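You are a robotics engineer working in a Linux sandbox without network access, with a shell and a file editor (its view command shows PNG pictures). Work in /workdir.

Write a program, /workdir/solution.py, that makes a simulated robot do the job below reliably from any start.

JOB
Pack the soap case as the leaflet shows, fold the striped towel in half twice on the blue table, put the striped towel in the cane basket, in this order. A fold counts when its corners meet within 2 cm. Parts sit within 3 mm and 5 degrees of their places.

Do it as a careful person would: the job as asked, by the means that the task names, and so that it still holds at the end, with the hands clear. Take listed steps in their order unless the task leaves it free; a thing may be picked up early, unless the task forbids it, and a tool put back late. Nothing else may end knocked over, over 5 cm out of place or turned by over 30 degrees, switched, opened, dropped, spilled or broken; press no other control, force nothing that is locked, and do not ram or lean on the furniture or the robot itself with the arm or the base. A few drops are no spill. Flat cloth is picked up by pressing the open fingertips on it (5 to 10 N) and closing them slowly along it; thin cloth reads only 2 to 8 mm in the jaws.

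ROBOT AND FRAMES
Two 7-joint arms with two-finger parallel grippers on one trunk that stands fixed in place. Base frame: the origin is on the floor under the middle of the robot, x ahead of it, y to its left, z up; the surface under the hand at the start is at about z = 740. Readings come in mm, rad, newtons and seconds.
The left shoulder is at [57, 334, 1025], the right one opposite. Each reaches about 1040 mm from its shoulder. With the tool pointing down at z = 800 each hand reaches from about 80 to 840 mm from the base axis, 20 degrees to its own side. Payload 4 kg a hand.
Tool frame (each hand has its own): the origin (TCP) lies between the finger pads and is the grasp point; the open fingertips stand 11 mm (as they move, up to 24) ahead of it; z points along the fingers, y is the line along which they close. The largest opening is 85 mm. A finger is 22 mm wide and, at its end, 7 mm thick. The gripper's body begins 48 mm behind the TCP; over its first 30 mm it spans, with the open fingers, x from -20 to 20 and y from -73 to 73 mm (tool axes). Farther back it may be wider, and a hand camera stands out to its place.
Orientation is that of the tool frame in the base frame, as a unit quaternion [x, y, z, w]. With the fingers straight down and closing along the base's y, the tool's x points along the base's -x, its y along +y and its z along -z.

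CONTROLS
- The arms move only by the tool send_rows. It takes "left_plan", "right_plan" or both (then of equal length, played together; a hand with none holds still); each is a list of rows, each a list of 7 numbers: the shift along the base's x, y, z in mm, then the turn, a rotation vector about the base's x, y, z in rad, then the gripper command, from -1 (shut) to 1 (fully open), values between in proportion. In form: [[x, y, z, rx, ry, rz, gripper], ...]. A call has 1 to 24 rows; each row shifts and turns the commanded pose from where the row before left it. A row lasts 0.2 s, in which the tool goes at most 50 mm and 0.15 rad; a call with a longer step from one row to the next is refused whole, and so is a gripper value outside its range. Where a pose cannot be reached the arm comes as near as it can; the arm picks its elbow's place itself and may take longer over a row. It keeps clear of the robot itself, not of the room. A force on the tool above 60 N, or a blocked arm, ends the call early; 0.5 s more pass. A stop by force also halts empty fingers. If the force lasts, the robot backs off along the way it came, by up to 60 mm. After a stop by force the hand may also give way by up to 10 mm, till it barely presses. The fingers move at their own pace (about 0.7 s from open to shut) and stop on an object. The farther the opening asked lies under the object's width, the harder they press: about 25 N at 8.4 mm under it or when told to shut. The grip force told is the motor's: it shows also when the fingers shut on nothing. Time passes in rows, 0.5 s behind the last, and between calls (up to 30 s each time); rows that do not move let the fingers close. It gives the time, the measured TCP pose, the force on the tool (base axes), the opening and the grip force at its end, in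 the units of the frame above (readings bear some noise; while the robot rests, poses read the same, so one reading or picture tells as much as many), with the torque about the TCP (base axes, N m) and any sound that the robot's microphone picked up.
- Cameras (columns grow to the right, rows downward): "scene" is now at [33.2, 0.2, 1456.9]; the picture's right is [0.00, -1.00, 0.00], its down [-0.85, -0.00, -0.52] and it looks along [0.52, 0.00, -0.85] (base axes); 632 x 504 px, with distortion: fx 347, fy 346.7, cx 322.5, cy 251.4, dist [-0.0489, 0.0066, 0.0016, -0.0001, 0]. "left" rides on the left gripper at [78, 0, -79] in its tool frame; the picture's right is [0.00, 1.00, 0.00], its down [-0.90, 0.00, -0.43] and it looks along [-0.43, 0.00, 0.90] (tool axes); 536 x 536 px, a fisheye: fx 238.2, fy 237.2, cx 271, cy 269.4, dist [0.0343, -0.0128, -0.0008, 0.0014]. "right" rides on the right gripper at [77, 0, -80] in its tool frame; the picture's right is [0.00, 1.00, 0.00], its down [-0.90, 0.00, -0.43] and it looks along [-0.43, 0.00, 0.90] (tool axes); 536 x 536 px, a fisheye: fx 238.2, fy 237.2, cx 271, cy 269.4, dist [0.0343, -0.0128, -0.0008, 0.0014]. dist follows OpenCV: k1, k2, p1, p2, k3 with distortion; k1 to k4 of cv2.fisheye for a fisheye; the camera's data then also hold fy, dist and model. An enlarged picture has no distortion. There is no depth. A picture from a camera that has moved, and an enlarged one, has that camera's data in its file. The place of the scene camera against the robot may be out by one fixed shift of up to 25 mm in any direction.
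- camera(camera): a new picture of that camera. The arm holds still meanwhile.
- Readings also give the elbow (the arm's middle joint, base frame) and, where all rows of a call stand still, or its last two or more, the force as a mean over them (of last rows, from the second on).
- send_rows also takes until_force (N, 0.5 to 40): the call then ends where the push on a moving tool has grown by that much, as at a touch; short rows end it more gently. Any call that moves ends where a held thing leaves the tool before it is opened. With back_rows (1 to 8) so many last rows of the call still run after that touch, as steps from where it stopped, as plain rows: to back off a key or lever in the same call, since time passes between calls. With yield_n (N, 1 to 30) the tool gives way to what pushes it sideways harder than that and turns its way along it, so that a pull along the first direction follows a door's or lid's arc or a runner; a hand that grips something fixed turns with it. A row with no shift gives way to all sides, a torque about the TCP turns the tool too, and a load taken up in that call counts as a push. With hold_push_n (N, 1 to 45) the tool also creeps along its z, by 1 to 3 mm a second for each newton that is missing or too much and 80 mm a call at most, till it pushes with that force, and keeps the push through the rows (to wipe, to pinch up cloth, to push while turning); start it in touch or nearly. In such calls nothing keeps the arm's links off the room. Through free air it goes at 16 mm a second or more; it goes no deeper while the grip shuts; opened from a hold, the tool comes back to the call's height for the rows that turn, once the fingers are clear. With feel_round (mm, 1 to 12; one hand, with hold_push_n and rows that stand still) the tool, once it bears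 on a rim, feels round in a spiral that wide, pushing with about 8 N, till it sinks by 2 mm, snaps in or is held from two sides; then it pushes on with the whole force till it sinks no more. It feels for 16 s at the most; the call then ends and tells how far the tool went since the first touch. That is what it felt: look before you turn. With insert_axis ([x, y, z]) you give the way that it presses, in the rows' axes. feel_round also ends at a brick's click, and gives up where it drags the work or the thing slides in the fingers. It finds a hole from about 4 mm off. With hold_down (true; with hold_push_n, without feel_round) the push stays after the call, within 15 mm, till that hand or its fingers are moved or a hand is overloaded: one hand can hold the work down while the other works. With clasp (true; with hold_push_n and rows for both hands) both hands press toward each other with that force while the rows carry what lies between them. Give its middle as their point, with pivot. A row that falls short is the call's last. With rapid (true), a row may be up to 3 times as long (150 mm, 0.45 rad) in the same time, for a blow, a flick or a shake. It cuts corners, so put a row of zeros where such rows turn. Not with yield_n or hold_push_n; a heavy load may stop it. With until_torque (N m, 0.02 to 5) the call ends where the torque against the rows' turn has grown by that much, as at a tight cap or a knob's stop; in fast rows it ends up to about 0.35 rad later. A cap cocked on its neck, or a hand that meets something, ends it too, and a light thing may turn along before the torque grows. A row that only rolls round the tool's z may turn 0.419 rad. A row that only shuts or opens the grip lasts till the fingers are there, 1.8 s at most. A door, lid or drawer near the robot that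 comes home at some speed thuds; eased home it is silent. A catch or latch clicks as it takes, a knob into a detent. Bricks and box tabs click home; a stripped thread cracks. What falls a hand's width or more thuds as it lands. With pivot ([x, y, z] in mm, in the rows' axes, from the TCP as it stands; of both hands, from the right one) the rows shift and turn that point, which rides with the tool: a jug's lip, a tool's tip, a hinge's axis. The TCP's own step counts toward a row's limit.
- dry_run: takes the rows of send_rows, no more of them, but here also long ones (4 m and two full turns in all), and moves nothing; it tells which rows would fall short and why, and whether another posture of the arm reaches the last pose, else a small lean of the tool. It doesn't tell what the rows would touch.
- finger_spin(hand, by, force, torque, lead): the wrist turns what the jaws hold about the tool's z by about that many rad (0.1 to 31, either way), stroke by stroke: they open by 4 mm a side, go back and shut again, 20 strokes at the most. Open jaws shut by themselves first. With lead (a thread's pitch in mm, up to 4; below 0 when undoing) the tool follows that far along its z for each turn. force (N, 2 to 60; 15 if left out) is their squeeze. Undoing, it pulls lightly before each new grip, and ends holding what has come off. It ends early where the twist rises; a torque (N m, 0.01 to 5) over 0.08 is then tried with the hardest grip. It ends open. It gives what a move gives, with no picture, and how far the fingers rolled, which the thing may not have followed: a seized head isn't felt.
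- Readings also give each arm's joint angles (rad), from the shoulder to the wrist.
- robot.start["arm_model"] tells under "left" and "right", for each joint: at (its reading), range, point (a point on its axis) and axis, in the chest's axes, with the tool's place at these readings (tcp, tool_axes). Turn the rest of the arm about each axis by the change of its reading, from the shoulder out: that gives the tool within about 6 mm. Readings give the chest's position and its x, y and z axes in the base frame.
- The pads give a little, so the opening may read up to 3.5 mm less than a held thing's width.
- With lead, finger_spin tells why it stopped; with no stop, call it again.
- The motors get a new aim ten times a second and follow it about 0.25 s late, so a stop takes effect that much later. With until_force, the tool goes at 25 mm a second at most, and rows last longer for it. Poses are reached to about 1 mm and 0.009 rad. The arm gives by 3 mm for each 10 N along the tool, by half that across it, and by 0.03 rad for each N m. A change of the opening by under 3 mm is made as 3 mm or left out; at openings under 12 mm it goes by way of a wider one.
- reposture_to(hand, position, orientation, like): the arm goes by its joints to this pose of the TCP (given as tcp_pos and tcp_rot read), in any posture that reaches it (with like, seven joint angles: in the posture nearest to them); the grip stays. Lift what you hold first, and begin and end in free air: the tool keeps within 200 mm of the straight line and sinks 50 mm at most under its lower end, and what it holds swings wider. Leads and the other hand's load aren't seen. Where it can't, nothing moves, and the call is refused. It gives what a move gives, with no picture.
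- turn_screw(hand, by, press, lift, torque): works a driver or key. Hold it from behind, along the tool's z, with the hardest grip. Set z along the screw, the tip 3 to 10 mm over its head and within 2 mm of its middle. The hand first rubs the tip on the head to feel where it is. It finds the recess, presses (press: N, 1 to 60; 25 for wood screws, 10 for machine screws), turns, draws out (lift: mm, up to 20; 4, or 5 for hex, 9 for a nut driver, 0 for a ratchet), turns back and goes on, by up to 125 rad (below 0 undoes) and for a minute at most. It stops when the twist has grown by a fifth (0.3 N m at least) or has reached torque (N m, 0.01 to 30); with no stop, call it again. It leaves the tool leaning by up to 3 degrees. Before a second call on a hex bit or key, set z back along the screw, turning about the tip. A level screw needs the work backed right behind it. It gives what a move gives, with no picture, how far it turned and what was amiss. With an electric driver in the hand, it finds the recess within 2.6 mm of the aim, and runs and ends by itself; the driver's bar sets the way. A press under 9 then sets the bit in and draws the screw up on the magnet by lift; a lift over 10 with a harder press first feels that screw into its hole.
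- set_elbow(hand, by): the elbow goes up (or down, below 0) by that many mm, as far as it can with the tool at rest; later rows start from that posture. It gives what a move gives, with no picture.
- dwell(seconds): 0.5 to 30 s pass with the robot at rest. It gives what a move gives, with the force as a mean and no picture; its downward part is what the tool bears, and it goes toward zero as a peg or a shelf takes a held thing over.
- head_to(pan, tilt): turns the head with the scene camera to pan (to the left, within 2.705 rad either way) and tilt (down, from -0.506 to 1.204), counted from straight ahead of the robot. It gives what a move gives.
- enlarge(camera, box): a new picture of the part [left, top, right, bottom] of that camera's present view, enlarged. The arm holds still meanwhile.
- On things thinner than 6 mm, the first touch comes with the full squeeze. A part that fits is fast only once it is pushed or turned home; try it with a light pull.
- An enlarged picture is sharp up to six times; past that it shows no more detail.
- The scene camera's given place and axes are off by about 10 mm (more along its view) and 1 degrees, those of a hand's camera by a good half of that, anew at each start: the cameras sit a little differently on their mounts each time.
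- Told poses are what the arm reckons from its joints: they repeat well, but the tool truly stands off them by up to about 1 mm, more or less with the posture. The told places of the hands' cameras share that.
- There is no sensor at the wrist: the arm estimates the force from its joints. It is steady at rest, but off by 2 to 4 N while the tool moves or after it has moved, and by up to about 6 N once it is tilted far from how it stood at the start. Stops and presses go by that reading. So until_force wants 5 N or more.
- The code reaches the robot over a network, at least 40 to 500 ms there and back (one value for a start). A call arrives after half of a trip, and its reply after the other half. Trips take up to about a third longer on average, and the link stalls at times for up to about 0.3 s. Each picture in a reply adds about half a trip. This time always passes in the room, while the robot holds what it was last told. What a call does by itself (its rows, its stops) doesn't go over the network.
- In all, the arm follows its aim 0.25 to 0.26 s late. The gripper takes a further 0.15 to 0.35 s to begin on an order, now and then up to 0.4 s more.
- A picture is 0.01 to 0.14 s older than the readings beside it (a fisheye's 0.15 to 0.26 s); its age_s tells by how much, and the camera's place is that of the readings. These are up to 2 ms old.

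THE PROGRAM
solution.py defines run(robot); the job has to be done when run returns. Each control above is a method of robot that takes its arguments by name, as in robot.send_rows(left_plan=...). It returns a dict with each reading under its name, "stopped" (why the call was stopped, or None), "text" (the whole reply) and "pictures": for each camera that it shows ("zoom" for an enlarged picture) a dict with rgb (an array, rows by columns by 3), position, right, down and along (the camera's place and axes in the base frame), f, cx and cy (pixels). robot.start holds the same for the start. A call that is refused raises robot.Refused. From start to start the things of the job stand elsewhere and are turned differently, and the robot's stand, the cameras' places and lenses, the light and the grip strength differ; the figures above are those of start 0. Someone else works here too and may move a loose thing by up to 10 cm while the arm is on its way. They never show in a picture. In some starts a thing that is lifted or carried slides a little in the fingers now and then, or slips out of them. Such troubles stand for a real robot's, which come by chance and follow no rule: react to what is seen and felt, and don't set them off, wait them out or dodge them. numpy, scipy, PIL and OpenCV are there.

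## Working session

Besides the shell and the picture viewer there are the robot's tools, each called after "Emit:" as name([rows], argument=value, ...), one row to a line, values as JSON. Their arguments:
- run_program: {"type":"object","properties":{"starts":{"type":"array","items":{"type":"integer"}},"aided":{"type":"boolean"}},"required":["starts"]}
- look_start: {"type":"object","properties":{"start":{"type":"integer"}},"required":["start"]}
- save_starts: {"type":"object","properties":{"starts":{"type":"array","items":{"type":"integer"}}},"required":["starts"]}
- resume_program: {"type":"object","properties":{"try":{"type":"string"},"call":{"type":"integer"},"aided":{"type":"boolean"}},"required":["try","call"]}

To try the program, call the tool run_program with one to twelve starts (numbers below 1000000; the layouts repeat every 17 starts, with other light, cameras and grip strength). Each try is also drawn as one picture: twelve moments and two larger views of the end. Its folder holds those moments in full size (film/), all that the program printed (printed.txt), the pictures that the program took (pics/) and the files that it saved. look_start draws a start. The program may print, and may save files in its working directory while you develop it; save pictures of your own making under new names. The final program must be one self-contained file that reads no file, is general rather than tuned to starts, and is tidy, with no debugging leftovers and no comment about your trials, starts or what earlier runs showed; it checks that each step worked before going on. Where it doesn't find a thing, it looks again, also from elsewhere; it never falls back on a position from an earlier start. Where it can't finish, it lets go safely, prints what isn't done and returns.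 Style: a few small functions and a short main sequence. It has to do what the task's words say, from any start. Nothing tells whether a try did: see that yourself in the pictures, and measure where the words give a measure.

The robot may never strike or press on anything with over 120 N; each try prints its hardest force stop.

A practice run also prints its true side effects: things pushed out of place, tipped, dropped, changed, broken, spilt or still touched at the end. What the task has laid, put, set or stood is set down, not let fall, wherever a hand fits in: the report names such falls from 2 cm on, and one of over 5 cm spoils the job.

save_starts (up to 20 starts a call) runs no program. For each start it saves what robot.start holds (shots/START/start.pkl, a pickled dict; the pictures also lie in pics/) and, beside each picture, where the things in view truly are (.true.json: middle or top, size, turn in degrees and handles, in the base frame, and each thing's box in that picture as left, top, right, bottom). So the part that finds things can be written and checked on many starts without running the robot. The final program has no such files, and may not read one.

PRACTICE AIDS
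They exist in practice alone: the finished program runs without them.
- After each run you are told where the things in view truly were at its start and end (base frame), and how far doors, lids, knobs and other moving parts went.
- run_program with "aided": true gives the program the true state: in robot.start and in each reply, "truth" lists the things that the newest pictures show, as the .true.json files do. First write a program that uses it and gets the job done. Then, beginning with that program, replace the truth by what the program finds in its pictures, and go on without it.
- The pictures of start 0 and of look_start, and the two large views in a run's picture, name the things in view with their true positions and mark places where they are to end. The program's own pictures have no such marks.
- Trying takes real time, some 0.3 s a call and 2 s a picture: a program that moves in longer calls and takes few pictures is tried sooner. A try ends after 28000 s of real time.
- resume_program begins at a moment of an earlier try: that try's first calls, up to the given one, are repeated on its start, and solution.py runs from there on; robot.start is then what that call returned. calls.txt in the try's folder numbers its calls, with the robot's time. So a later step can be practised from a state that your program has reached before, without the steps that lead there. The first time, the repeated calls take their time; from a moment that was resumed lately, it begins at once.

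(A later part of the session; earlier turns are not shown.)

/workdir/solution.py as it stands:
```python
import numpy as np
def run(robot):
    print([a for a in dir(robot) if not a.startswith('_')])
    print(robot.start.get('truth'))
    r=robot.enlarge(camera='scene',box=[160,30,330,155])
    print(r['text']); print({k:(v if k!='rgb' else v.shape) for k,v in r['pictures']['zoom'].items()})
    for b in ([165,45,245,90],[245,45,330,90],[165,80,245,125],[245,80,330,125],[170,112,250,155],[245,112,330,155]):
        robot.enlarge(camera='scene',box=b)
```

View /workdir/my/leaf.png

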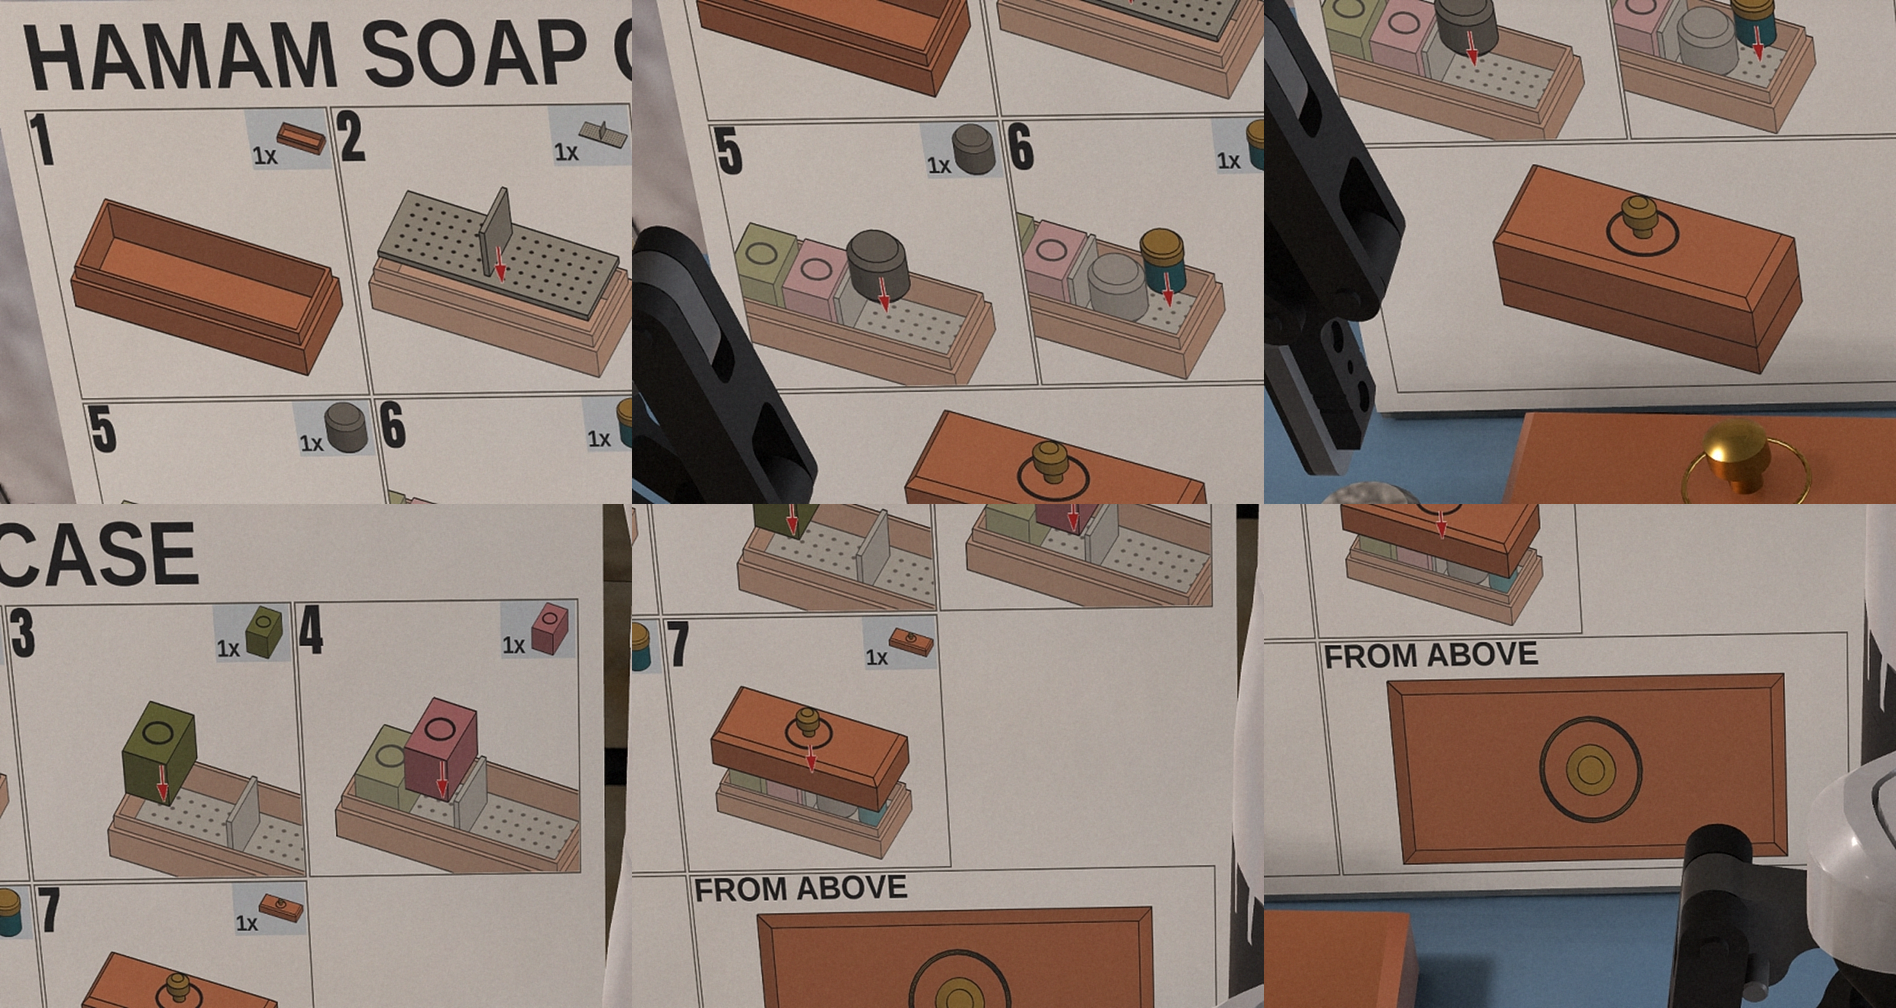

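```bash
cd /workdir; mkdir -p dev; cat > dev/base.py <<'E'
import numpy as np, cv2
from scipy.spatial.transform import Rotation as Rot

DOWN = np.diag([-1.0, 1.0, -1.0])
def down(yaw): return Rot.from_euler('z', yaw).as_matrix() @ DOWN

class Bot:
    def __init__(s, robot):
        s.r = robot; s.last = robot.start
        s.grip = {h: robot.start[h+'_opening']/42.5-1 if robot.start[h+'_opening']<84 else 1.0 for h in ('left','right')}
    def pos(s, h): return np.array(s.last[h+'_tcp_pos'], float)
    def rot(s, h): return Rot.from_quat(s.last[h+'_tcp_rot']).as_matrix()
    def send(s, **kw):
        s.last = s.r.send_rows(**kw); return s.last
    def move(s, h, p=None, R=None, grip=None, step=45, settle=1, **kw):
        d = np.zeros(3) if p is None else np.array(p, float)-s.pos(h)
        w = np.zeros(3) if R is None else Rot.from_matrix(R @ s.rot(h).T).as_rotvec()
        if grip is not None: s.grip[h] = grip
        n = int(max(1, np.ceil(np.linalg.norm(d)/step), np.ceil(np.linalg.norm(w)/0.14)))
        rows = [[*(d/n), *(w/n), s.grip[h]]]*n + [[0]*6+[s.grip[h]]]*settle
        rows = [[float(x) for x in r] for r in rows]
        for i in range(0, len(rows), 24):
            r = s.send(**{h+'_plan': rows[i:i+24]}, **kw)
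            if r['stopped']: break
        return r
E
cat dev/base.py > solution.py; cat >> solution.py <<'E'
def run(robot):
    b=Bot(robot)
    R=Rot.from_euler('y',-0.75).as_matrix()@DOWN
    r=b.move('left',[640,260,1030],R)
    print(r['text'], r['pictures'].keys())
    r=robot.camera(camera='left'); print(r['text'], r.keys())
    r=robot.enlarge(camera='left',box=[170,150,370,350]); print(r['text'], {k:(v if k!='rgb' else v.shape) for k,v in r['pictures']['zoom'].items()})
    for (x,y,z) in [(551,253,880),(434,226,880),(733,247,900),(650,470,880),(366,207,860),(716,380,860)]:
        r=b.move('left',[x+78,y,z],DOWN)
        print(r['text'])
        r=robot.camera(camera='left')
        r=robot.enlarge(camera='left',box=[171,63,371,263]); print(r['text'], {k:(v if k!='rgb' else v.shape) for k,v in r['pictures']['zoom'].items()})
E
```

```text
(no output)
```

Emit:
run_program(starts=[0], aided=true)

```text
start 0: the program ran to its end; ended at 25 s after 21 calls; force stops 0; side effects: none; picture: runs/004_start0/film.png
truly, at the start (base frame, mm): copper soap case middle [551.0, 253.0, 756.0], turned -86.0 degrees; soap strainer middle [434.0, 226.0, 761.0], turned -87.0 degrees; laurel soap middle [609.0, 495.0, 757.0], turned 88.0 degrees; rose soap middle [688.0, 474.0, 757.0], turned 161.0 degrees; pumice stone middle [716.0, 380.0, 757.0], turned -65.0 degrees; henna pot middle [366.0, 207.0, 757.0], turned 81.0 degrees; copper case lid middle [733.0, 247.0, 769.0], turned -90.0 degrees; striped towel middle [547.0, -65.0, 741.0], its own corners [[410.0, 145.0, 748.0], [401.0, -255.0, 741.0], [678.0, -271.0, 741.0], [686.0, 130.0, 741.0]], 100% lying open; blue table top [700.0, -20.0, 740.0], turned -90.0 degrees; hamam basket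 top [604.0, -418.0, 745.0], turned -89.0 degrees
truly, at the end (base frame, mm): copper soap case middle [551.0, 253.0, 756.0], turned -86.0 degrees; soap strainer middle [434.0, 226.0, 761.0], turned -87.0 degrees; laurel soap middle [609.0, 495.0, 757.0], turned 88.0 degrees; rose soap middle [688.0, 474.0, 757.0], turned 161.0 degrees; pumice stone middle [716.0, 380.0, 757.0], turned -65.0 degrees; henna pot middle [366.0, 207.0, 757.0], turned 81.0 degrees; copper case lid middle [733.0, 247.0, 769.0], turned -90.0 degrees; striped towel middle [547.0, -65.0, 741.0], its own corners [[410.0, 145.0, 748.0], [401.0, -255.0, 741.0], [678.0, -271.0, 741.0], [686.0, 130.0, 741.0]], 100% lying open; blue table top [700.0, -20.0, 740.0], turned -90.0 degrees; hamam basket top [604.0, -418.0, 745.0], turned -89.0 degrees; leaflet middle [904.0, 197.0, 873.0], turned -87.0 degrees
y([0.9015, 0.0032, 0.4328]), 'along': array([ 4.329e-01,  8.000e-04, -9.015e-01]), 'f': 438.3, 'cx': 267.8, 'cy': 547.7, 'age_s': 0.22, 'rgb': (536, 536, 3)}
time: 19.6
left_tcp_pos: [444.2, 207.7, 859.8]
left_tcp_rot: [0.001, 1.0, -0.002, -0.002]
left_contact_force: [-1.3, -0.2, 0.1]
left_torque: [0.13, -0.24, 0.09]
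left_opening: 85.2
left_grip_force: 0.0
left_joint angles: [-0.407, 0.789, -1.138, 1.901, 0.84, 1.033, 2.04]
left_elbow: [326.9, 455.0, 1326.0]
right_tcp_pos: [373.2, -44.0, 1056.7]
right_tcp_rot: [0.0, 1.0, 0.0, 0.0]
right_contact_force: [1.8, -1.0, -0.7]
right_torque: [0.19, 0.25, -0.07]
right_opening: 85.2
right_grip_force: 0.0
right_joint angles: [0.627, 0.286, -0.148, 1.489, 0.042, 1.37, 2.363]
right_elbow: [158.9, -265.0, 1429.1]
left joints allow a turn about the tool's z of: [1.396, -6.283]
chest position: [-0.1, 0.1, 1024.9]
chest axes: [[1.0, 0.0, 0.0], [0.0, 1.0, 0.0], [0.0, 0.0, 1.0]]
head pan, tilt: [0.002, 1.021]
1.84 times; it has an f, cx and cy of its own {'position': array([366.4, 207.8, 939.4]), 'right': array([ 0.0023,  1.    , -0.0049]), 'down': array([ 0.9041, -0.    ,  0.4273]), 'along': array([ 0.4273, -0.0054, -0.904 ]), 'f': 438.3, 'cx': 267.8, 'cy': 547.7, 'age_s': 0.204, 'rgb': (536, 536, 3)}
time: 23.7
left_tcp_pos: [775.2, 370.7, 859.6]
left_tcp_rot: [-0.001, 1.0, 0.003, 0.001]
left_contact_force: [-0.6, 0.4, -2.1]
left_torque: [0.11, -0.1, 0.04]
left_opening: 85.2
left_grip_force: 0.0
left_joint angles: [-0.129, 1.361, -1.269, 0.206, 1.239, 1.714, 3.072]
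left_elbow: [465.9, 392.9, 1118.1]
left hand out of reach, approached as far as the arm can: row 9 (row 9: joint 7 at its end (1 is at the shoulder); short by 21.0 mm and 0.0 rad)
right_tcp_pos: [373.3, -43.9, 1056.6]
right_tcp_rot: [0.0, 1.0, 0.0, 0.0]
right_contact_force: [1.1, -1.5, -0.5]
right_torque: [0.26, 0.17, -0.09]
right_opening: 85.2
right_grip_force: 0.1
right_joint angles: [0.627, 0.286, -0.148, 1.489, 0.042, 1.37, 2.363]
right_elbow: [158.9, -265.0, 1429.1]
left joints allow a turn about the tool's z of: [0.0, -6.109]
chest position: [-0.1, 0.1, 1024.9]
chest axes: [[1.0, 0.0, 0.0], [0.0, 1.0, 0.0], [0.0, 0.0, 1.0]]
head pan, tilt: [0.002, 1.021]
1.84 times; it has an f, cx and cy of its own {'position': array([697.5, 369.9, 938.9]), 'right': array([-0.0015,  1.    ,  0.0046]), 'down': array([ 9.021e-01, -6.000e-04,  4.315e-01]), 'along': array([ 0.4315,  0.0047, -0.9021]), 'f': 438.3, 'cx': 267.8, 'cy': 547.7, 'age_s': 0.218, 'rgb': (536, 536, 3)}
```

```bash
cd /workdir; cat runs/004_start0/calls.txt; head -60 runs/004_start0/printed.txt | cut -c1-600; cat > dev/mont.py <<'E'
import sys,glob
from PIL import Image, ImageDraw
def mont(fs,out,cols=3,scale=1.0):
    ims=[Image.open(f).convert('RGB') for f in fs]
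    w=int(max(i.width for i in ims)*scale); h=int(max(i.height for i in ims)*scale)
    rows=(len(ims)+cols-1)//cols
    M=Image.new('RGB',(w*cols,h*rows))
    for k,(i,f) in enumerate(zip(ims,fs)):
        i=i.resize((int(i.width*scale),int(i.height*scale)),Image.LANCZOS)
        ImageDraw.Draw(i).text((3,3),'/'.join(f.split('/')[-3:]).replace('pics/',''),fill=(255,255,0))
        M.paste(i,(w*(k%cols),h*(k//cols)))
    M.save(out)
if __name__=='__main__':
    out,cols,scale=sys.argv[1],int(sys.argv[2]),float(sys.argv[3])
    mont(sys.argv[4:],out,cols,scale)
E
ls runs/004_start0/pics/*png; python3 dev/mont.py my/a.png 4 0.9 runs/004_start0/pics/*zoom.png runs/004_start0/pics/001_left.png
```

```text
1 2.1 s send_rows
2 2.4 s camera
3 2.8 s enlarge
4 5.0 s send_rows
5 5.3 s camera
6 5.7 s enlarge
7 7.4 s send_rows
8 7.6 s camera
9 8.0 s enlarge
10 11.2 s send_rows
11 11.4 s camera
12 11.8 s enlarge
13 15.2 s send_rows
14 15.5 s camera
15 15.9 s enlarge
16 19.6 s send_rows
17 19.9 s camera
18 20.2 s enlarge
19 23.7 s send_rows
20 24.0 s camera
21 24.3 s enlarge
time: 2.1
left_tcp_pos: [640.6, 259.5, 1030.3]
left_tcp_rot: [0.0, 0.93, -0.001, 0.366]
left_contact_force: [0.5, 1.5, 0.3]
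left_torque: [-0.21, -0.04, 0.03]
left_opening: 85.2
left_grip_force: 0.2
left_joint angles: [-0.335, 0.353, -0.679, 1.862, 1.037, 0.433, 2.072]
left_elbow: [190.8, 383.1, 1420.8]
right_tcp_pos: [373.3, -44.0, 1056.5]
right_tcp_rot: [0.0, 1.0, 0.0, 0.0]
right_contact_force: [0.7, -0.6, 0.0]
right_torque: [0.08, 0.14, 0.0]
right_opening: 85.2
right_grip_force: 0.0
right_joint angles: [0.627, 0.286, -0.148, 1.487, 0.042, 1.37, 2.363]
right_elbow: [158.9, -265.0, 1429.1]
left joints allow a turn about the tool's z of: [1.222, -6.283]
chest position: [-0.1, 0.1, 1024.9]
chest axes: [[1.0, 0.0, 0.0], [0.0, 1.0, 0.0], [0.0, 0.0, 1.0]]
head pan, tilt: [0.002, 1.021] dict_keys([])
taken dict_keys(['stopped', 'text', 'taken', 'truth', 'pictures'])
2.32 times; it has an f, cx and cy of its own {'position': array([ 529.4,  260. , 1034.9]), 'right': array([ 0.0026,  1.    , -0.0013]), 'down': array([3.664e-01, 3.000e-04, 9.305e-01]), 'along': array([ 0.9305, -0.0029, -0.3664]), 'f': 553.3, 'cx': 270.9, 'cy': 325.4, 'age_s': 0.197, 'rgb': (536, 536, 3)}
time: 5.0
left_tcp_pos: [628.7, 252.9, 880.2]
left_tcp_rot: [0.003, 1.0, -0.001, -0.003]
left_contact_force: [0.3, 1.5, -2.3]
left_torque: [-0.27, -0.05, 0.12]
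left_opening: 85.2
left_grip_force: 0.0
left_joint angles: [-0.241, 0.911, -0.799, 1.234, 0.637, 1.25, 2.594]
left_elbow: [378.9, 415.9, 1286.0]
right_tcp_pos: [373.3, -43.9, 1056.7]
right_tcp_rot: [0.0, 1.0, 0.0, 0.0]
right_contact_force: [1.0, -1.9, -0.6]
right_torque: [0.28, 0.17, -0.04]
right_opening: 85.2
right_grip_force: 0.1
right_joint angles: [0.627, 0.286, -0.148, 1.489, 0.042, 1.37, 2.363]
right_elbow: [158.9, -265.0, 1429.1]
left joints allow a turn about the tool's z of: [0.698, -6.283]
chest position: [-0.1, 0.1, 1024.9]
chest axes: [[1.0, 0.0, 0.0], [0.0, 1.0, 0.0], [0.0, 0.0, 1.0]]
head pan, tilt: [0.002, 1.021]
1.84 times; it has an f, cx and cy of its own {'position': array([551.2, 253.7, 959.6]), 'right': array([ 0.0054,  1.    , -0.0022]), 'down': array([ 0.9043, -0.004 ,  0.4268]), 'along': array([ 0.4268, -0.0043, -0.9044]), 'f': 438.3, 'cx': 267.8, 'cy': 547.7, 'age_s': 0.217, 'rgb': (536, 536, 3)}
time: 7.4
left_tcp_pos: [512.0, 226.6, 879.6]
left_tcp_rot: [-0.003, 1.0, 0.002, 0.003]
left_contact_force: [0.8, 2.0, -0.1]
left_torque: [-0.25, -0.02, 0.1]
left_opening: 85.2
left_grip_force: 0.1
left_joint angles: [-0.291, 0.707, -0.84, 1.682, 0.606, 1.028, 2.382]
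left_elbow: [316.1, 414.8, 1348.0]
right_tcp_pos: [373.2, -43.9, 1056.5]
right_tcp_rot: [0.0, 1.0, 0.0, 0.0]
right_contact_force: [1.6, -1.1, -1.2]
right_torque: [0.2, 0.28, -0.06]
right_opening: 85.2
right_grip_force: 0.1
runs/004_start0/pics/000_left.png
runs/004_start0/pics/000_right.png
runs/004_start0/pics/000_scene.png
runs/004_start0/pics/002_left.png
runs/004_start0/pics/003_zoom.png
runs/004_start0/pics/006_left.png
runs/004_start0/pics/007_zoom.png
runs/004_start0/pics/009_left.png
runs/004_start0/pics/010_zoom.png
runs/004_start0/pics/013_left.png
runs/004_start0/pics/014_zoom.png
runs/004_start0/pics/016_left.png
runs/004_start0/pics/017_zoom.png
runs/004_start0/pics/020_left.png
runs/004_start0/pics/021_zoom.png
runs/004_start0/pics/023_left.png
runs/004_start0/pics/024_zoom.pngTraceback (most recent call last):
  File "/workdir/dev/mont.py", line 15, in <module>
    mont(sys.argv[4:],out,cols,scale)
    ~~~~^^^^^^^^^^^^^^^^^^^^^^^^^^^^^
  File "/workdir/dev/mont.py", line 4, in mont
    ims=[Image.open(f).convert('RGB') for f in fs]
         ~~~~~~~~~~^^^
    fp = builtins.open(filename, "rb")
FileNotFoundError: [Errno 2] No such file or directory: 'runs/004_start0/pics/001_left.png'
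```

View /workdir/my/a.png

```text
The path /workdir/my/a.png does not exist. Please provide a valid path.
```

```bash
cd /workdir; python3 dev/mont.py my/a.png 4 0.9 runs/004_start0/pics/*zoom.png runs/004_start0/pics/006_left.png
```

```text
(no output)
```

View /workdir/my/a.png

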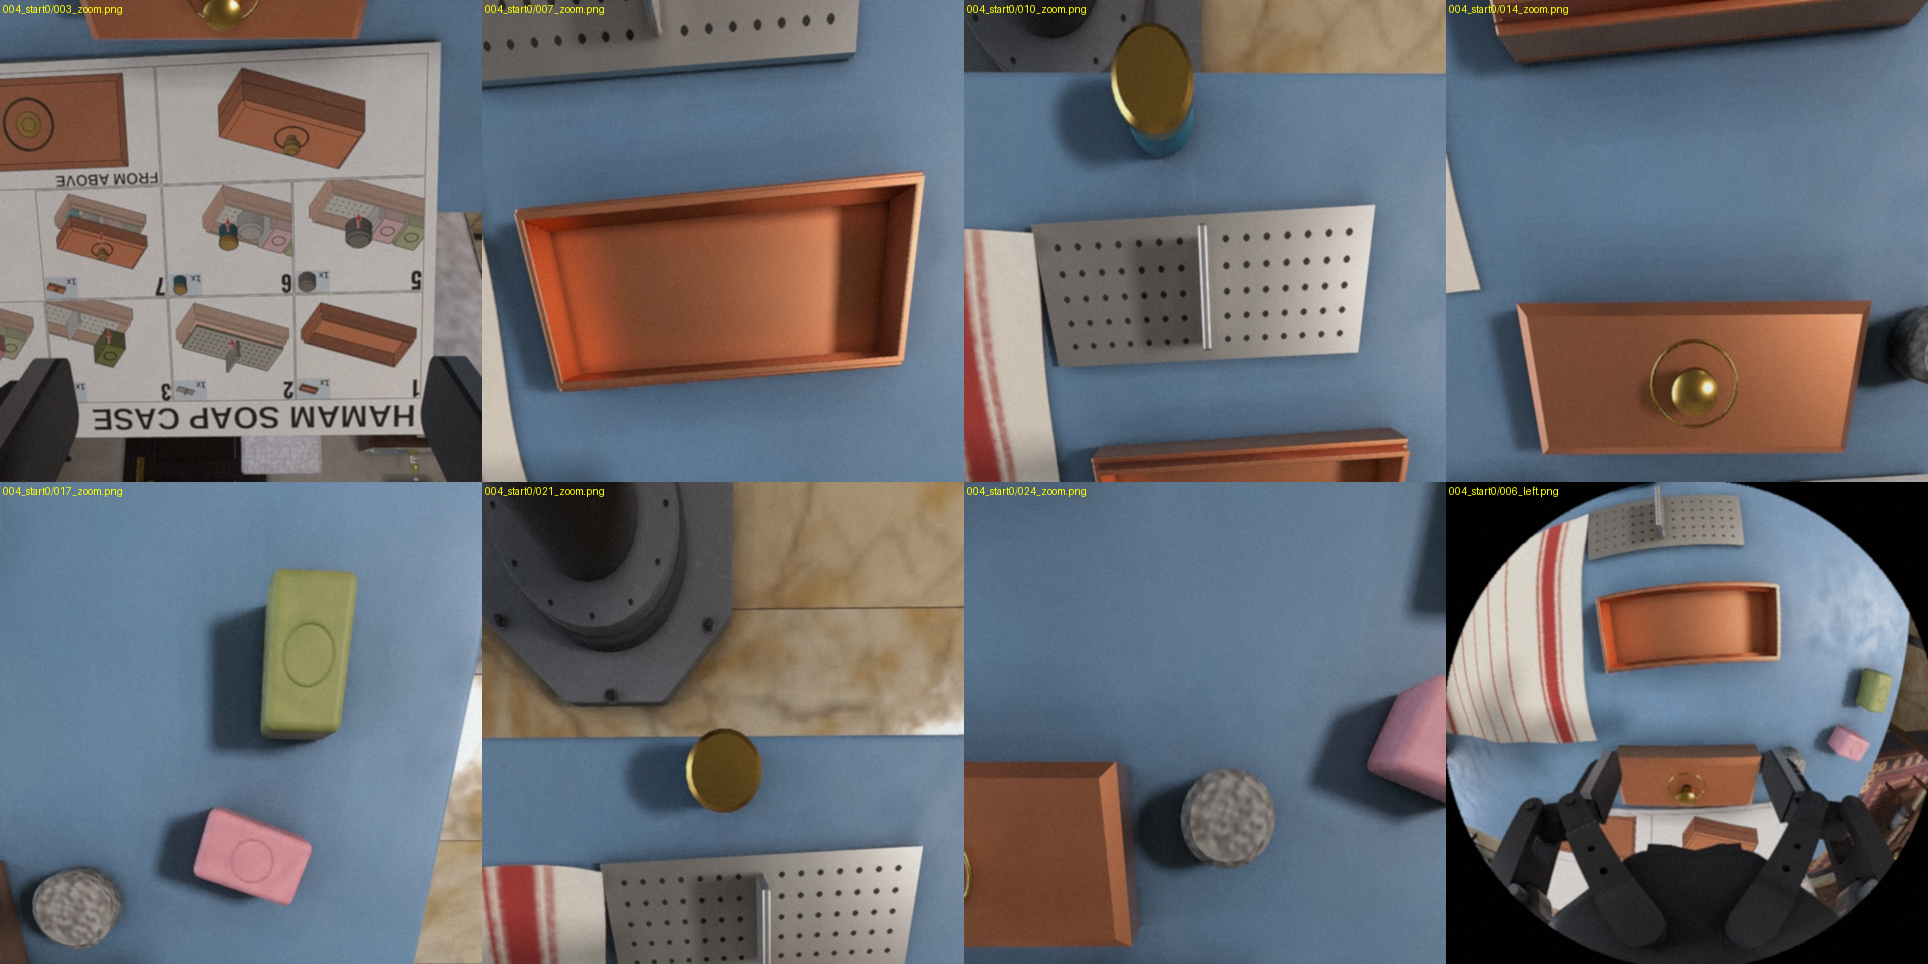

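```bash
cd /workdir; cat >> dev/base.py <<'E'

class View:
    def __init__(s, p):
        s.rgb = p.get('rgb'); s.C = np.array(p['position'], float)
        M = np.array([p['right'], p['down'], p['along']], float).T
        U, _, Vt = np.linalg.svd(M); s.R = U @ Vt
        s.f = np.array([p['f'], p.get('fy', p['f'])]); s.c = np.array([p['cx'], p['cy']])
        s.model = p.get('model'); s.dist = np.array(p.get('dist', [0]*5), float)
    def project(s, P):
        q = (np.asarray(P, float)-s.C) @ s.R
        if s.model == 'fisheye':
            r = np.hypot(q[..., 0], q[..., 1]); t = np.arctan2(r, q[..., 2]); k = s.dist
            td = t*(1+k[0]*t**2+k[1]*t**4+k[2]*t**6+k[3]*t**8)
            return q[..., :2]*(td/np.maximum(r, 1e-9))[..., None]*s.f+s.c
        x, y = q[..., 0]/q[..., 2], q[..., 1]/q[..., 2]
        if s.model:
            k1, k2, p1, p2, k3 = s.dist; r2 = x*x+y*y; g = 1+k1*r2+k2*r2**2+k3*r2**3
            x, y = x*g+2*p1*x*y+p2*(r2+2*x*x), y*g+p1*(r2+2*y*y)+2*p2*x*y
        return np.stack([x, y], -1)*s.f+s.c
    def ray(s, uv):
        n = (np.asarray(uv, float)-s.c)/s.f
        if s.model == 'fisheye':
            td = np.maximum(np.hypot(n[..., 0], n[..., 1]), 1e-9); t = td.copy(); k = s.dist
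            for _ in range(8): t = td/(1+k[0]*t**2+k[1]*t**4+k[2]*t**6+k[3]*t**8)
            d = np.concatenate([n*(np.sin(t)/td)[..., None], np.cos(t)[..., None]], -1)
        else:
            if s.model: n = cv2.undistortPoints(n.reshape(-1, 1, 2), np.eye(3), s.dist).reshape(n.shape)
            d = np.concatenate([n, np.ones(n.shape[:-1]+(1,))], -1)
        return d @ s.R.T
    def on_plane(s, uv, z):
        d = s.ray(uv); return s.C+d*((z-s.C[2])/d[..., 2])[..., None]

def zoom(robot, v, cam, P, half):
    u = v.project(P)
    return robot.enlarge(camera=cam, box=[int(round(x)) for x in (u[0]-half, u[1]-half, u[0]+half, u[1]+half)])
E
cat > dev/io.py <<'E'
E
rm dev/io.py
cat > dev/util.py <<'E'
import json, numpy as np
from PIL import Image
def loadpic(f):
    p=json.load(open(f.replace('.png','.json'))); p['rgb']=np.array(Image.open(f).convert('RGB')); return p
E
python3 - <<'E'
import sys; sys.path.insert(0,'/workdir/dev')
from base import *; from util import *
v=View(loadpic('runs/004_start0/pics/003_zoom.png'))
s=View(loadpic('runs/003_start0/pics/000_scene.png'))
def tri(a,ua,b,ub):
    A=np.zeros((3,3));B=np.zeros(3)
    for V,u in((a,ua),(b,ub)):
        d=V.ray(np.array(u,float));d/=np.linalg.norm(d);M=np.eye(3)-np.outer(d,d);A+=M;B+=M@V.C
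    return np.linalg.solve(A,B)
for n,ua,ub in [(1,(358,333),(190,72)),(2,(232,336),(229,69)),(3,(90,340),(272,70)),(5,(365,222),(195,107)),(6,(250,222),(232,105)),(7,(100,230),(269,102)),(8,(291,120),(218,134))]:
    print(n,tri(v,np.array(ua)/.9,s,ub).round())
E
```

```text
1 [950. 365. 910.]
2 [944. 253. 917.]
3 [925. 135. 925.]
5 [904. 367. 828.]
6 [925. 267. 816.]
7 [879. 148. 854.]
8 [794. 289. 817.]
```

```bash
cd /workdir; cat dev/base.py > solution.py; cat >> solution.py <<'E'
def run(robot):
    b=Bot(robot)
    R=Rot.from_euler('y',-0.75).as_matrix()@DOWN
    for y in (330,170):
        r=b.move('left',[760,y,990],R)
        v=View(robot.camera(camera='left')['pictures']['left'])
        for P in ([935,y+50,915],[935,y-5,915],[935,y-60,915],[910,y+50,850],[910,y-5,850],[910,y-60,850],[890,y+40,790],[890,y-40,790]):
            zoom(robot,v,'left',P,45)
    r=b.move('left',[600,250,1000],DOWN)
    # side views
    for tgt,pos in [((551,253,756),(480,253,850)),((434,226,761),(360,226,850)),((733,247,769),(660,247,870))]:
        r=b.move('left',pos,Rot.from_euler('y',-0.3).as_matrix()@DOWN)
        v=View(robot.camera(camera='left')['pictures']['left'])
        zoom(robot,v,'left',tgt,120)
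        zoom(robot,v,'left',np.array(tgt)+[0,75,0],50)
        zoom(robot,v,'left',np.array(tgt)+[0,0,0],50)
E
```

```text
(no output)
```

Emit:
run_program(starts=[0])

```text
start 0: the program ran to its end; ended at 25 s after 36 calls; force stops 0; side effects: none; picture: runs/005_start0/film.png
truly, at the start (base frame, mm): copper soap case middle [551.0, 253.0, 756.0], turned -86.0 degrees; soap strainer middle [434.0, 226.0, 761.0], turned -87.0 degrees; laurel soap middle [609.0, 495.0, 757.0], turned 88.0 degrees; rose soap middle [688.0, 474.0, 757.0], turned 161.0 degrees; pumice stone middle [716.0, 380.0, 757.0], turned -65.0 degrees; henna pot middle [366.0, 207.0, 757.0], turned 81.0 degrees; copper case lid middle [733.0, 247.0, 769.0], turned -90.0 degrees; striped towel middle [547.0, -65.0, 741.0], its own corners [[410.0, 145.0, 748.0], [401.0, -255.0, 741.0], [678.0, -271.0, 741.0], [686.0, 130.0, 741.0]], 100% lying open; blue table top [700.0, -20.0, 740.0], turned -90.0 degrees; hamam basket top [604.0, -418.0, 745.0], turned -89.0 degrees
truly, at the end (base frame, mm): copper soap case middle [551.0, 253.0, 756.0], turned -86.0 degrees; soap strainer middle [434.0, 226.0, 761.0], turned -87.0 degrees; laurel soap middle [609.0, 495.0, 757.0], turned 88.0 degrees; rose soap middle [688.0, 474.0, 757.0], turned 161.0 degrees; pumice stone middle [716.0, 380.0, 757.0], turned -65.0 degrees; henna pot middle [366.0, 207.0, 757.0], turned 81.0 degrees; copper case lid middle [733.0, 247.0, 769.0], turned -90.0 degrees; striped towel middle [547.0, -65.0, 741.0], its own corners [[410.0, 145.0, 748.0], [401.0, -255.0, 741.0], [678.0, -271.0, 741.0], [686.0, 130.0, 741.0]], 100% lying open; blue table top [700.0, -20.0, 740.0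], turned -90.0 degrees; hamam basket top [604.0, -418.0, 745.0], turned -89.0 degrees; leaflet middle [904.0, 197.0, 873.0], turned -87.0 degrees
```

```bash
cd /workdir; ls runs/005_start0/pics/*zoom.png | tr '\n' ' '; python3 dev/mont.py my/a.png 6 0.6 runs/005_start0/pics/*zoom.png
```

```text
runs/005_start0/pics/003_zoom.png runs/005_start0/pics/004_zoom.png runs/005_start0/pics/005_zoom.png runs/005_start0/pics/006_zoom.png runs/005_start0/pics/007_zoom.png runs/005_start0/pics/008_zoom.png runs/005_start0/pics/009_zoom.png runs/005_start0/pics/011_zoom.png runs/005_start0/pics/014_zoom.png runs/005_start0/pics/015_zoom.png runs/005_start0/pics/016_zoom.png runs/005_start0/pics/017_zoom.png runs/005_start0/pics/018_zoom.png runs/005_start0/pics/020_zoom.png runs/005_start0/pics/021_zoom.png runs/005_start0/pics/022_zoom.png runs/005_start0/pics/027_zoom.png runs/005_start0/pics/028_zoom.png runs/005_start0/pics/029_zoom.png runs/005_start0/pics/032_zoom.png runs/005_start0/pics/033_zoom.png runs/005_start0/pics/034_zoom.png runs/005_start0/pics/038_zoom.png runs/005_start0/pics/039_zoom.png runs/005_start0/pics/040_zoom.png 
```

View /workdir/my/a.png

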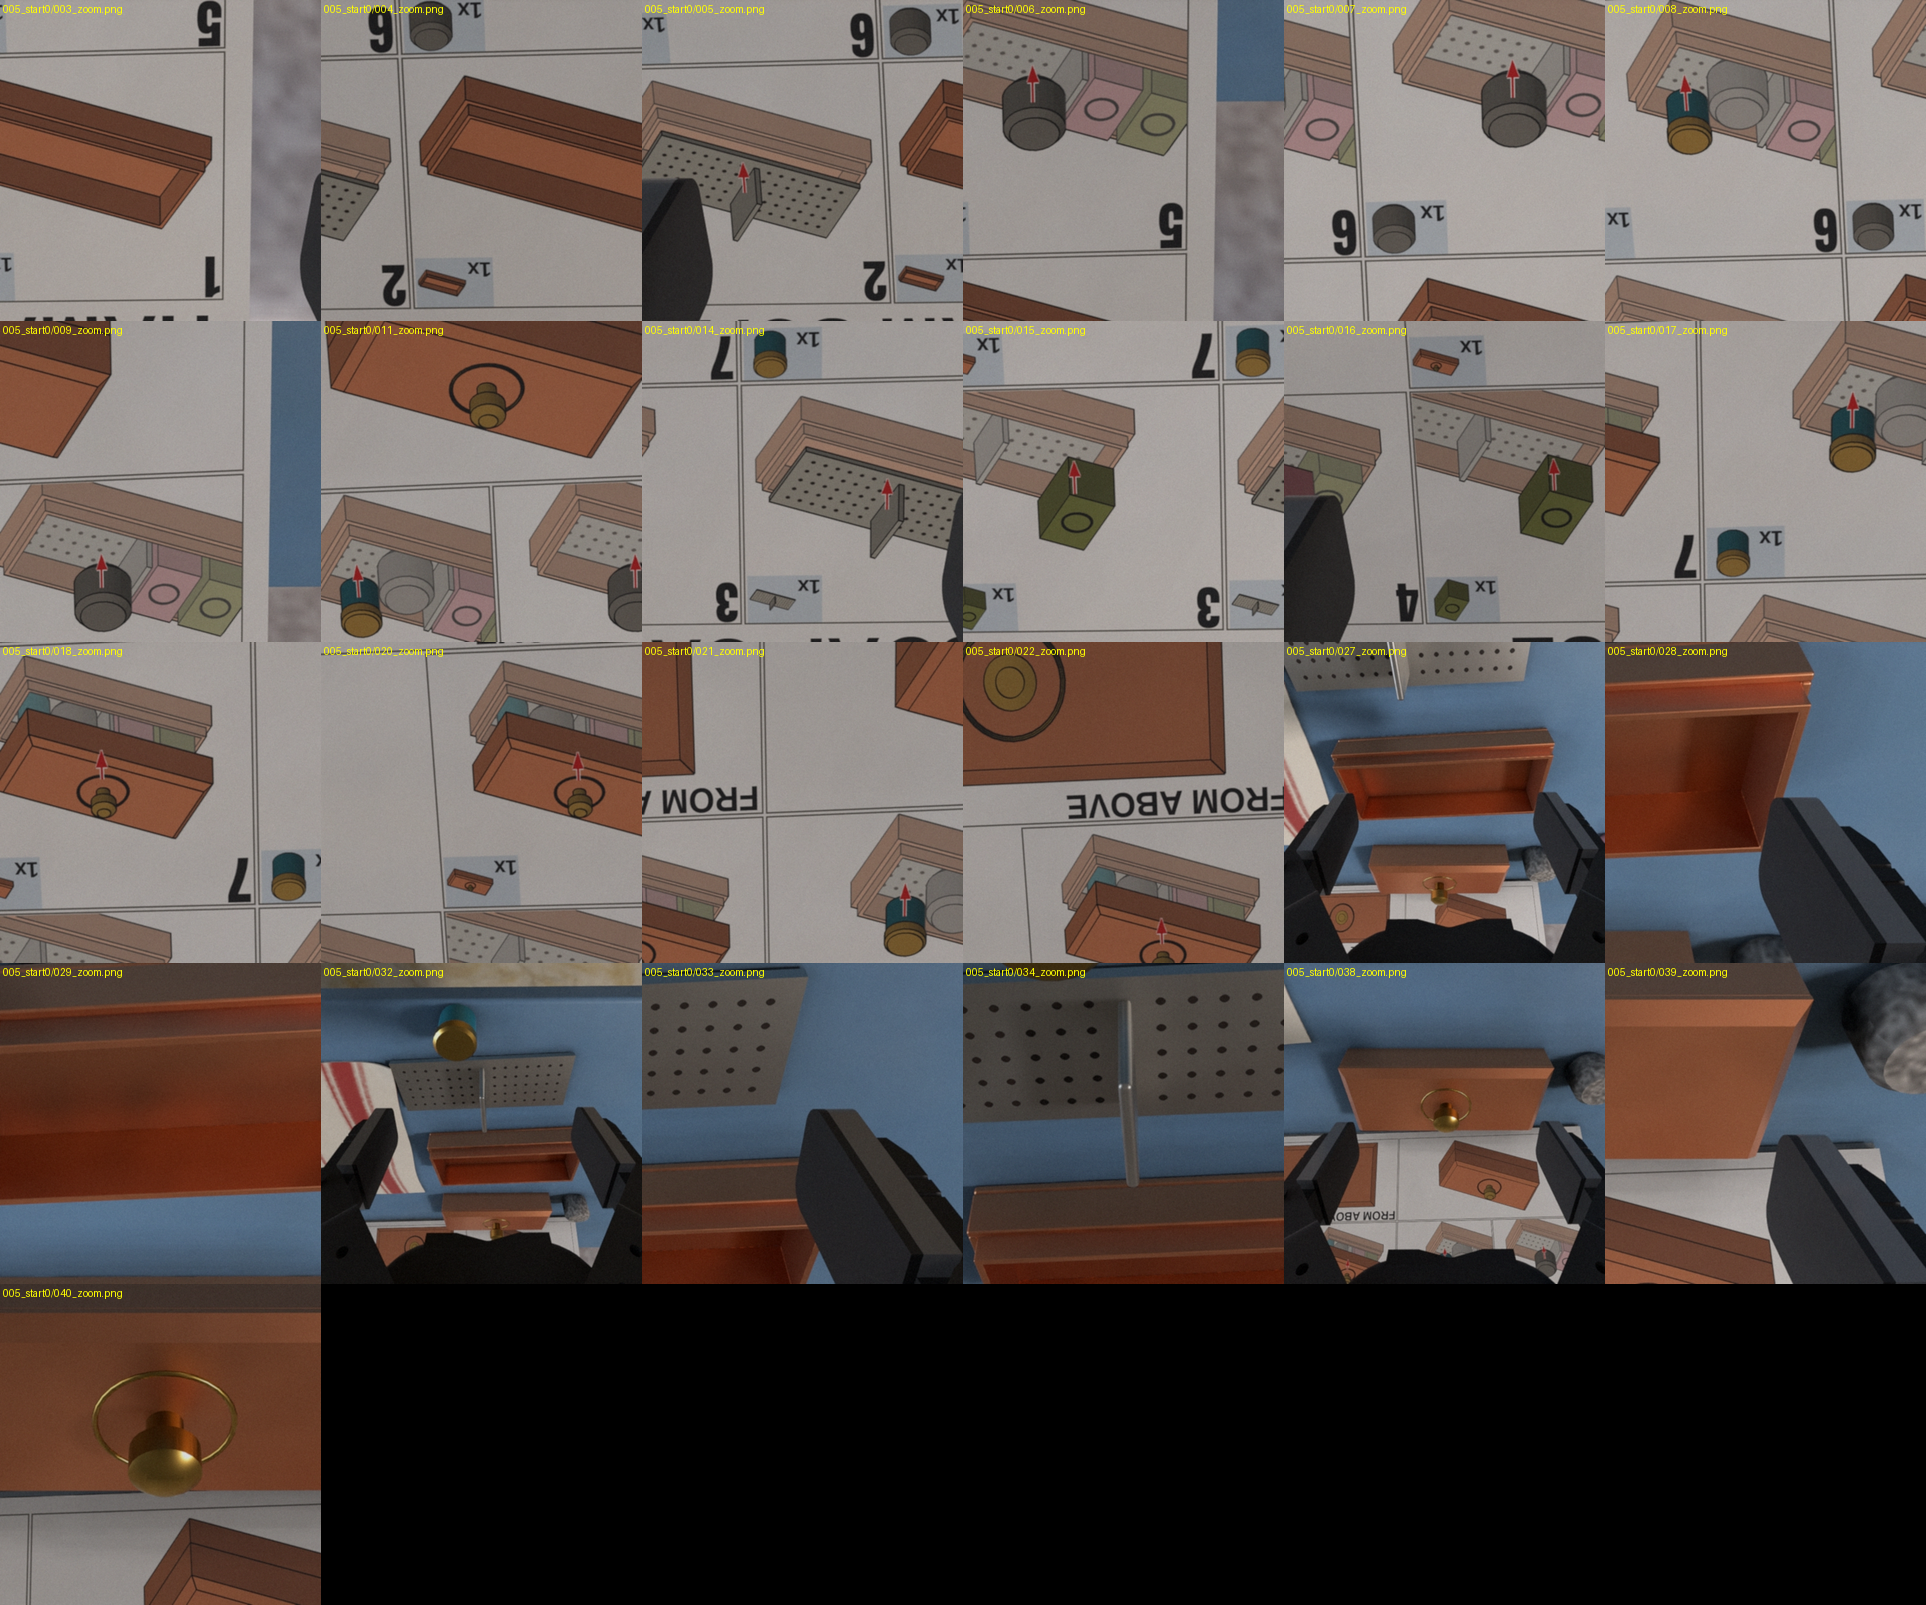

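```bash
cd /workdir; cat > dev/leaf.py <<'E'
import sys,glob; sys.path.insert(0,'/workdir/dev')
from base import *; from util import *
fs=sorted(glob.glob('runs/005_start0/pics/*zoom.png'))[:16]
V=[View(loadpic(f)) for f in fs]
sift=cv2.SIFT_create()
def feats(vs):
    K=[];D=[]
    for v in vs:
        k,d=sift.detectAndCompute(cv2.cvtColor(v.rgb,cv2.COLOR_RGB2GRAY),None)
        K+= [(v,np.array(x.pt)) for x in k]; D.append(d)
    return K,np.vstack(D)
K1,D1=feats(V[:8]);K2,D2=feats(V[8:])
P=[]
for m in cv2.BFMatcher().match(D1,D2):
    A=np.zeros((3,3));B=np.zeros(3);Ms=[]
    for v,u in (K1[m.queryIdx],K2[m.trainIdx]):
        d=v.ray(u);d/=np.linalg.norm(d);M=np.eye(3)-np.outer(d,d);A+=M;B+=M@v.C;Ms.append((M,v.C))
    p=np.linalg.solve(A,B);e=np.linalg.norm(Ms[0][0]@(p-Ms[0][1]))
    if e<0.7 and 850<p[0]<980: P.append(p)
P=np.array(P);print(len(P))
best=None
rng=np.random.default_rng(0)
for _ in range(3000):
    a,b,c=P[rng.choice(len(P),3,False)];n=np.cross(b-a,c-a)
    if np.linalg.norm(n)<100: continue
    n/=np.linalg.norm(n);i=abs((P-a)@n)<0.6
    if best is None or i.sum()>best.sum(): best=i
Q=P[best];c=Q.mean(0);n=np.linalg.svd(Q-c)[2][2];n*=-np.sign(n[0]);print(best.sum(),c,n)
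ex=np.cross([0,0,1],n);ex/=np.linalg.norm(ex);ey=np.cross(ex,n); print(ex,ey)
S=8
xs,ys=np.meshgrid(np.arange(-150,200,1/S),np.arange(-110,90,1/S))
W=c+xs[...,None]*ex+ys[...,None]*ey
for name,vs in(('A',V[:8]),('B',V[8:])):
    out=np.zeros(W.shape,np.uint8);bw=np.zeros(W.shape[:2])
    for v in vs:
        u=v.project(W).astype(np.float32);w=np.minimum(np.minimum(u[...,0],535-u[...,0]),np.minimum(u[...,1],535-u[...,1]))
        im=cv2.remap(v.rgb,u[...,0],u[...,1],cv2.INTER_CUBIC);m=w>bw;out[m]=im[m];bw[m]=w[m]
    Image.fromarray(out).save(f'my/leaf{name}.png')
E
python3 dev/leaf.py;  python3 dev/mont.py my/a.png 2 0.3 my/leafA.png my/leafB.png
```

```text
317
274 [884.82528785 244.366003   867.92884043] [-0.86262321 -0.04134459  0.50415456]
[ 0.04787396 -0.99885338  0.        ] [-0.50357649 -0.02413587 -0.86361344]
```

View /workdir/my/a.png

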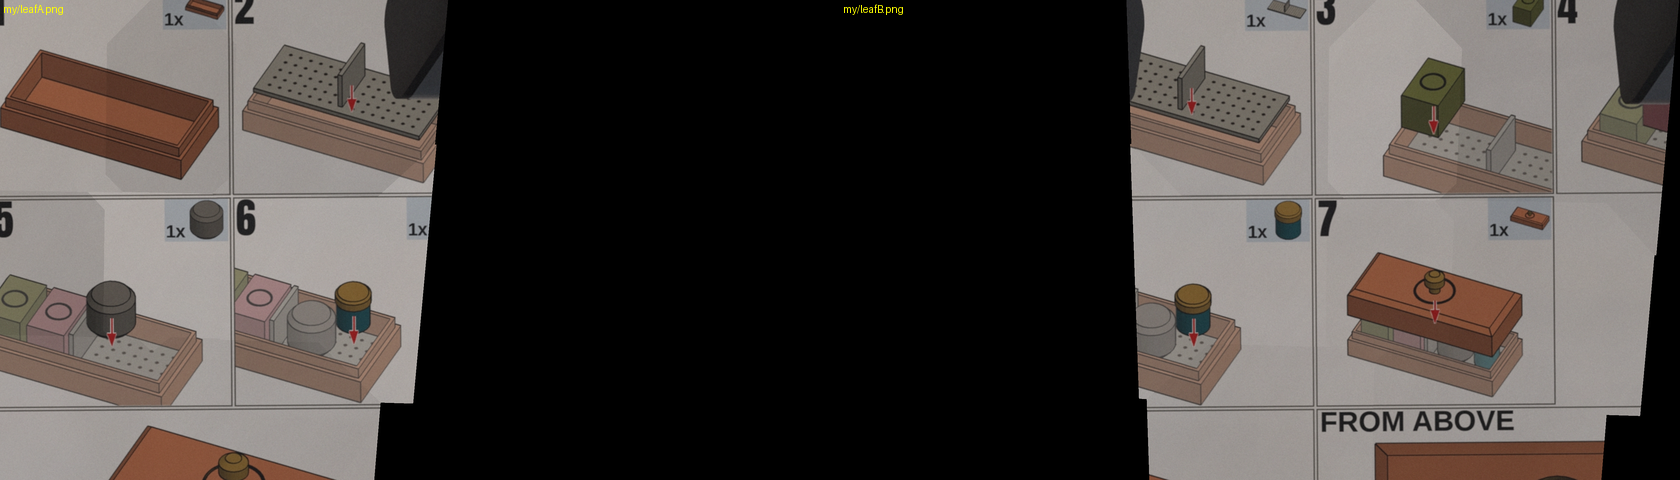

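```bash
cd /workdir; sed -i 's/np.arange(-150,200,1\/S)/np.arange(-165,200,1\/S)/' dev/leaf.py; python3 dev/leaf.py >/dev/null; python3 - <<'E'
from PIL import Image, ImageOps
A=Image.open('my/leafA.png');B=Image.open('my/leafB.png')
def crop(im,box,out,s=2):
    ImageOps.autocontrast(im.crop(box).resize(((box[2]-box[0])*s,(box[3]-box[1])*s),Image.BICUBIC)).save(out)
crop(A,(80,860,880,1400),'my/p5.png');crop(A,(880,860,1520,1400),'my/p6.png');crop(A,(80,120,900,640),'my/p1.png')
crop(B,(1000,120,1700,660),'my/p2.png');crop(B,(1850,160,2550,680),'my/p3.png')
E
```

```text
(no output)
```

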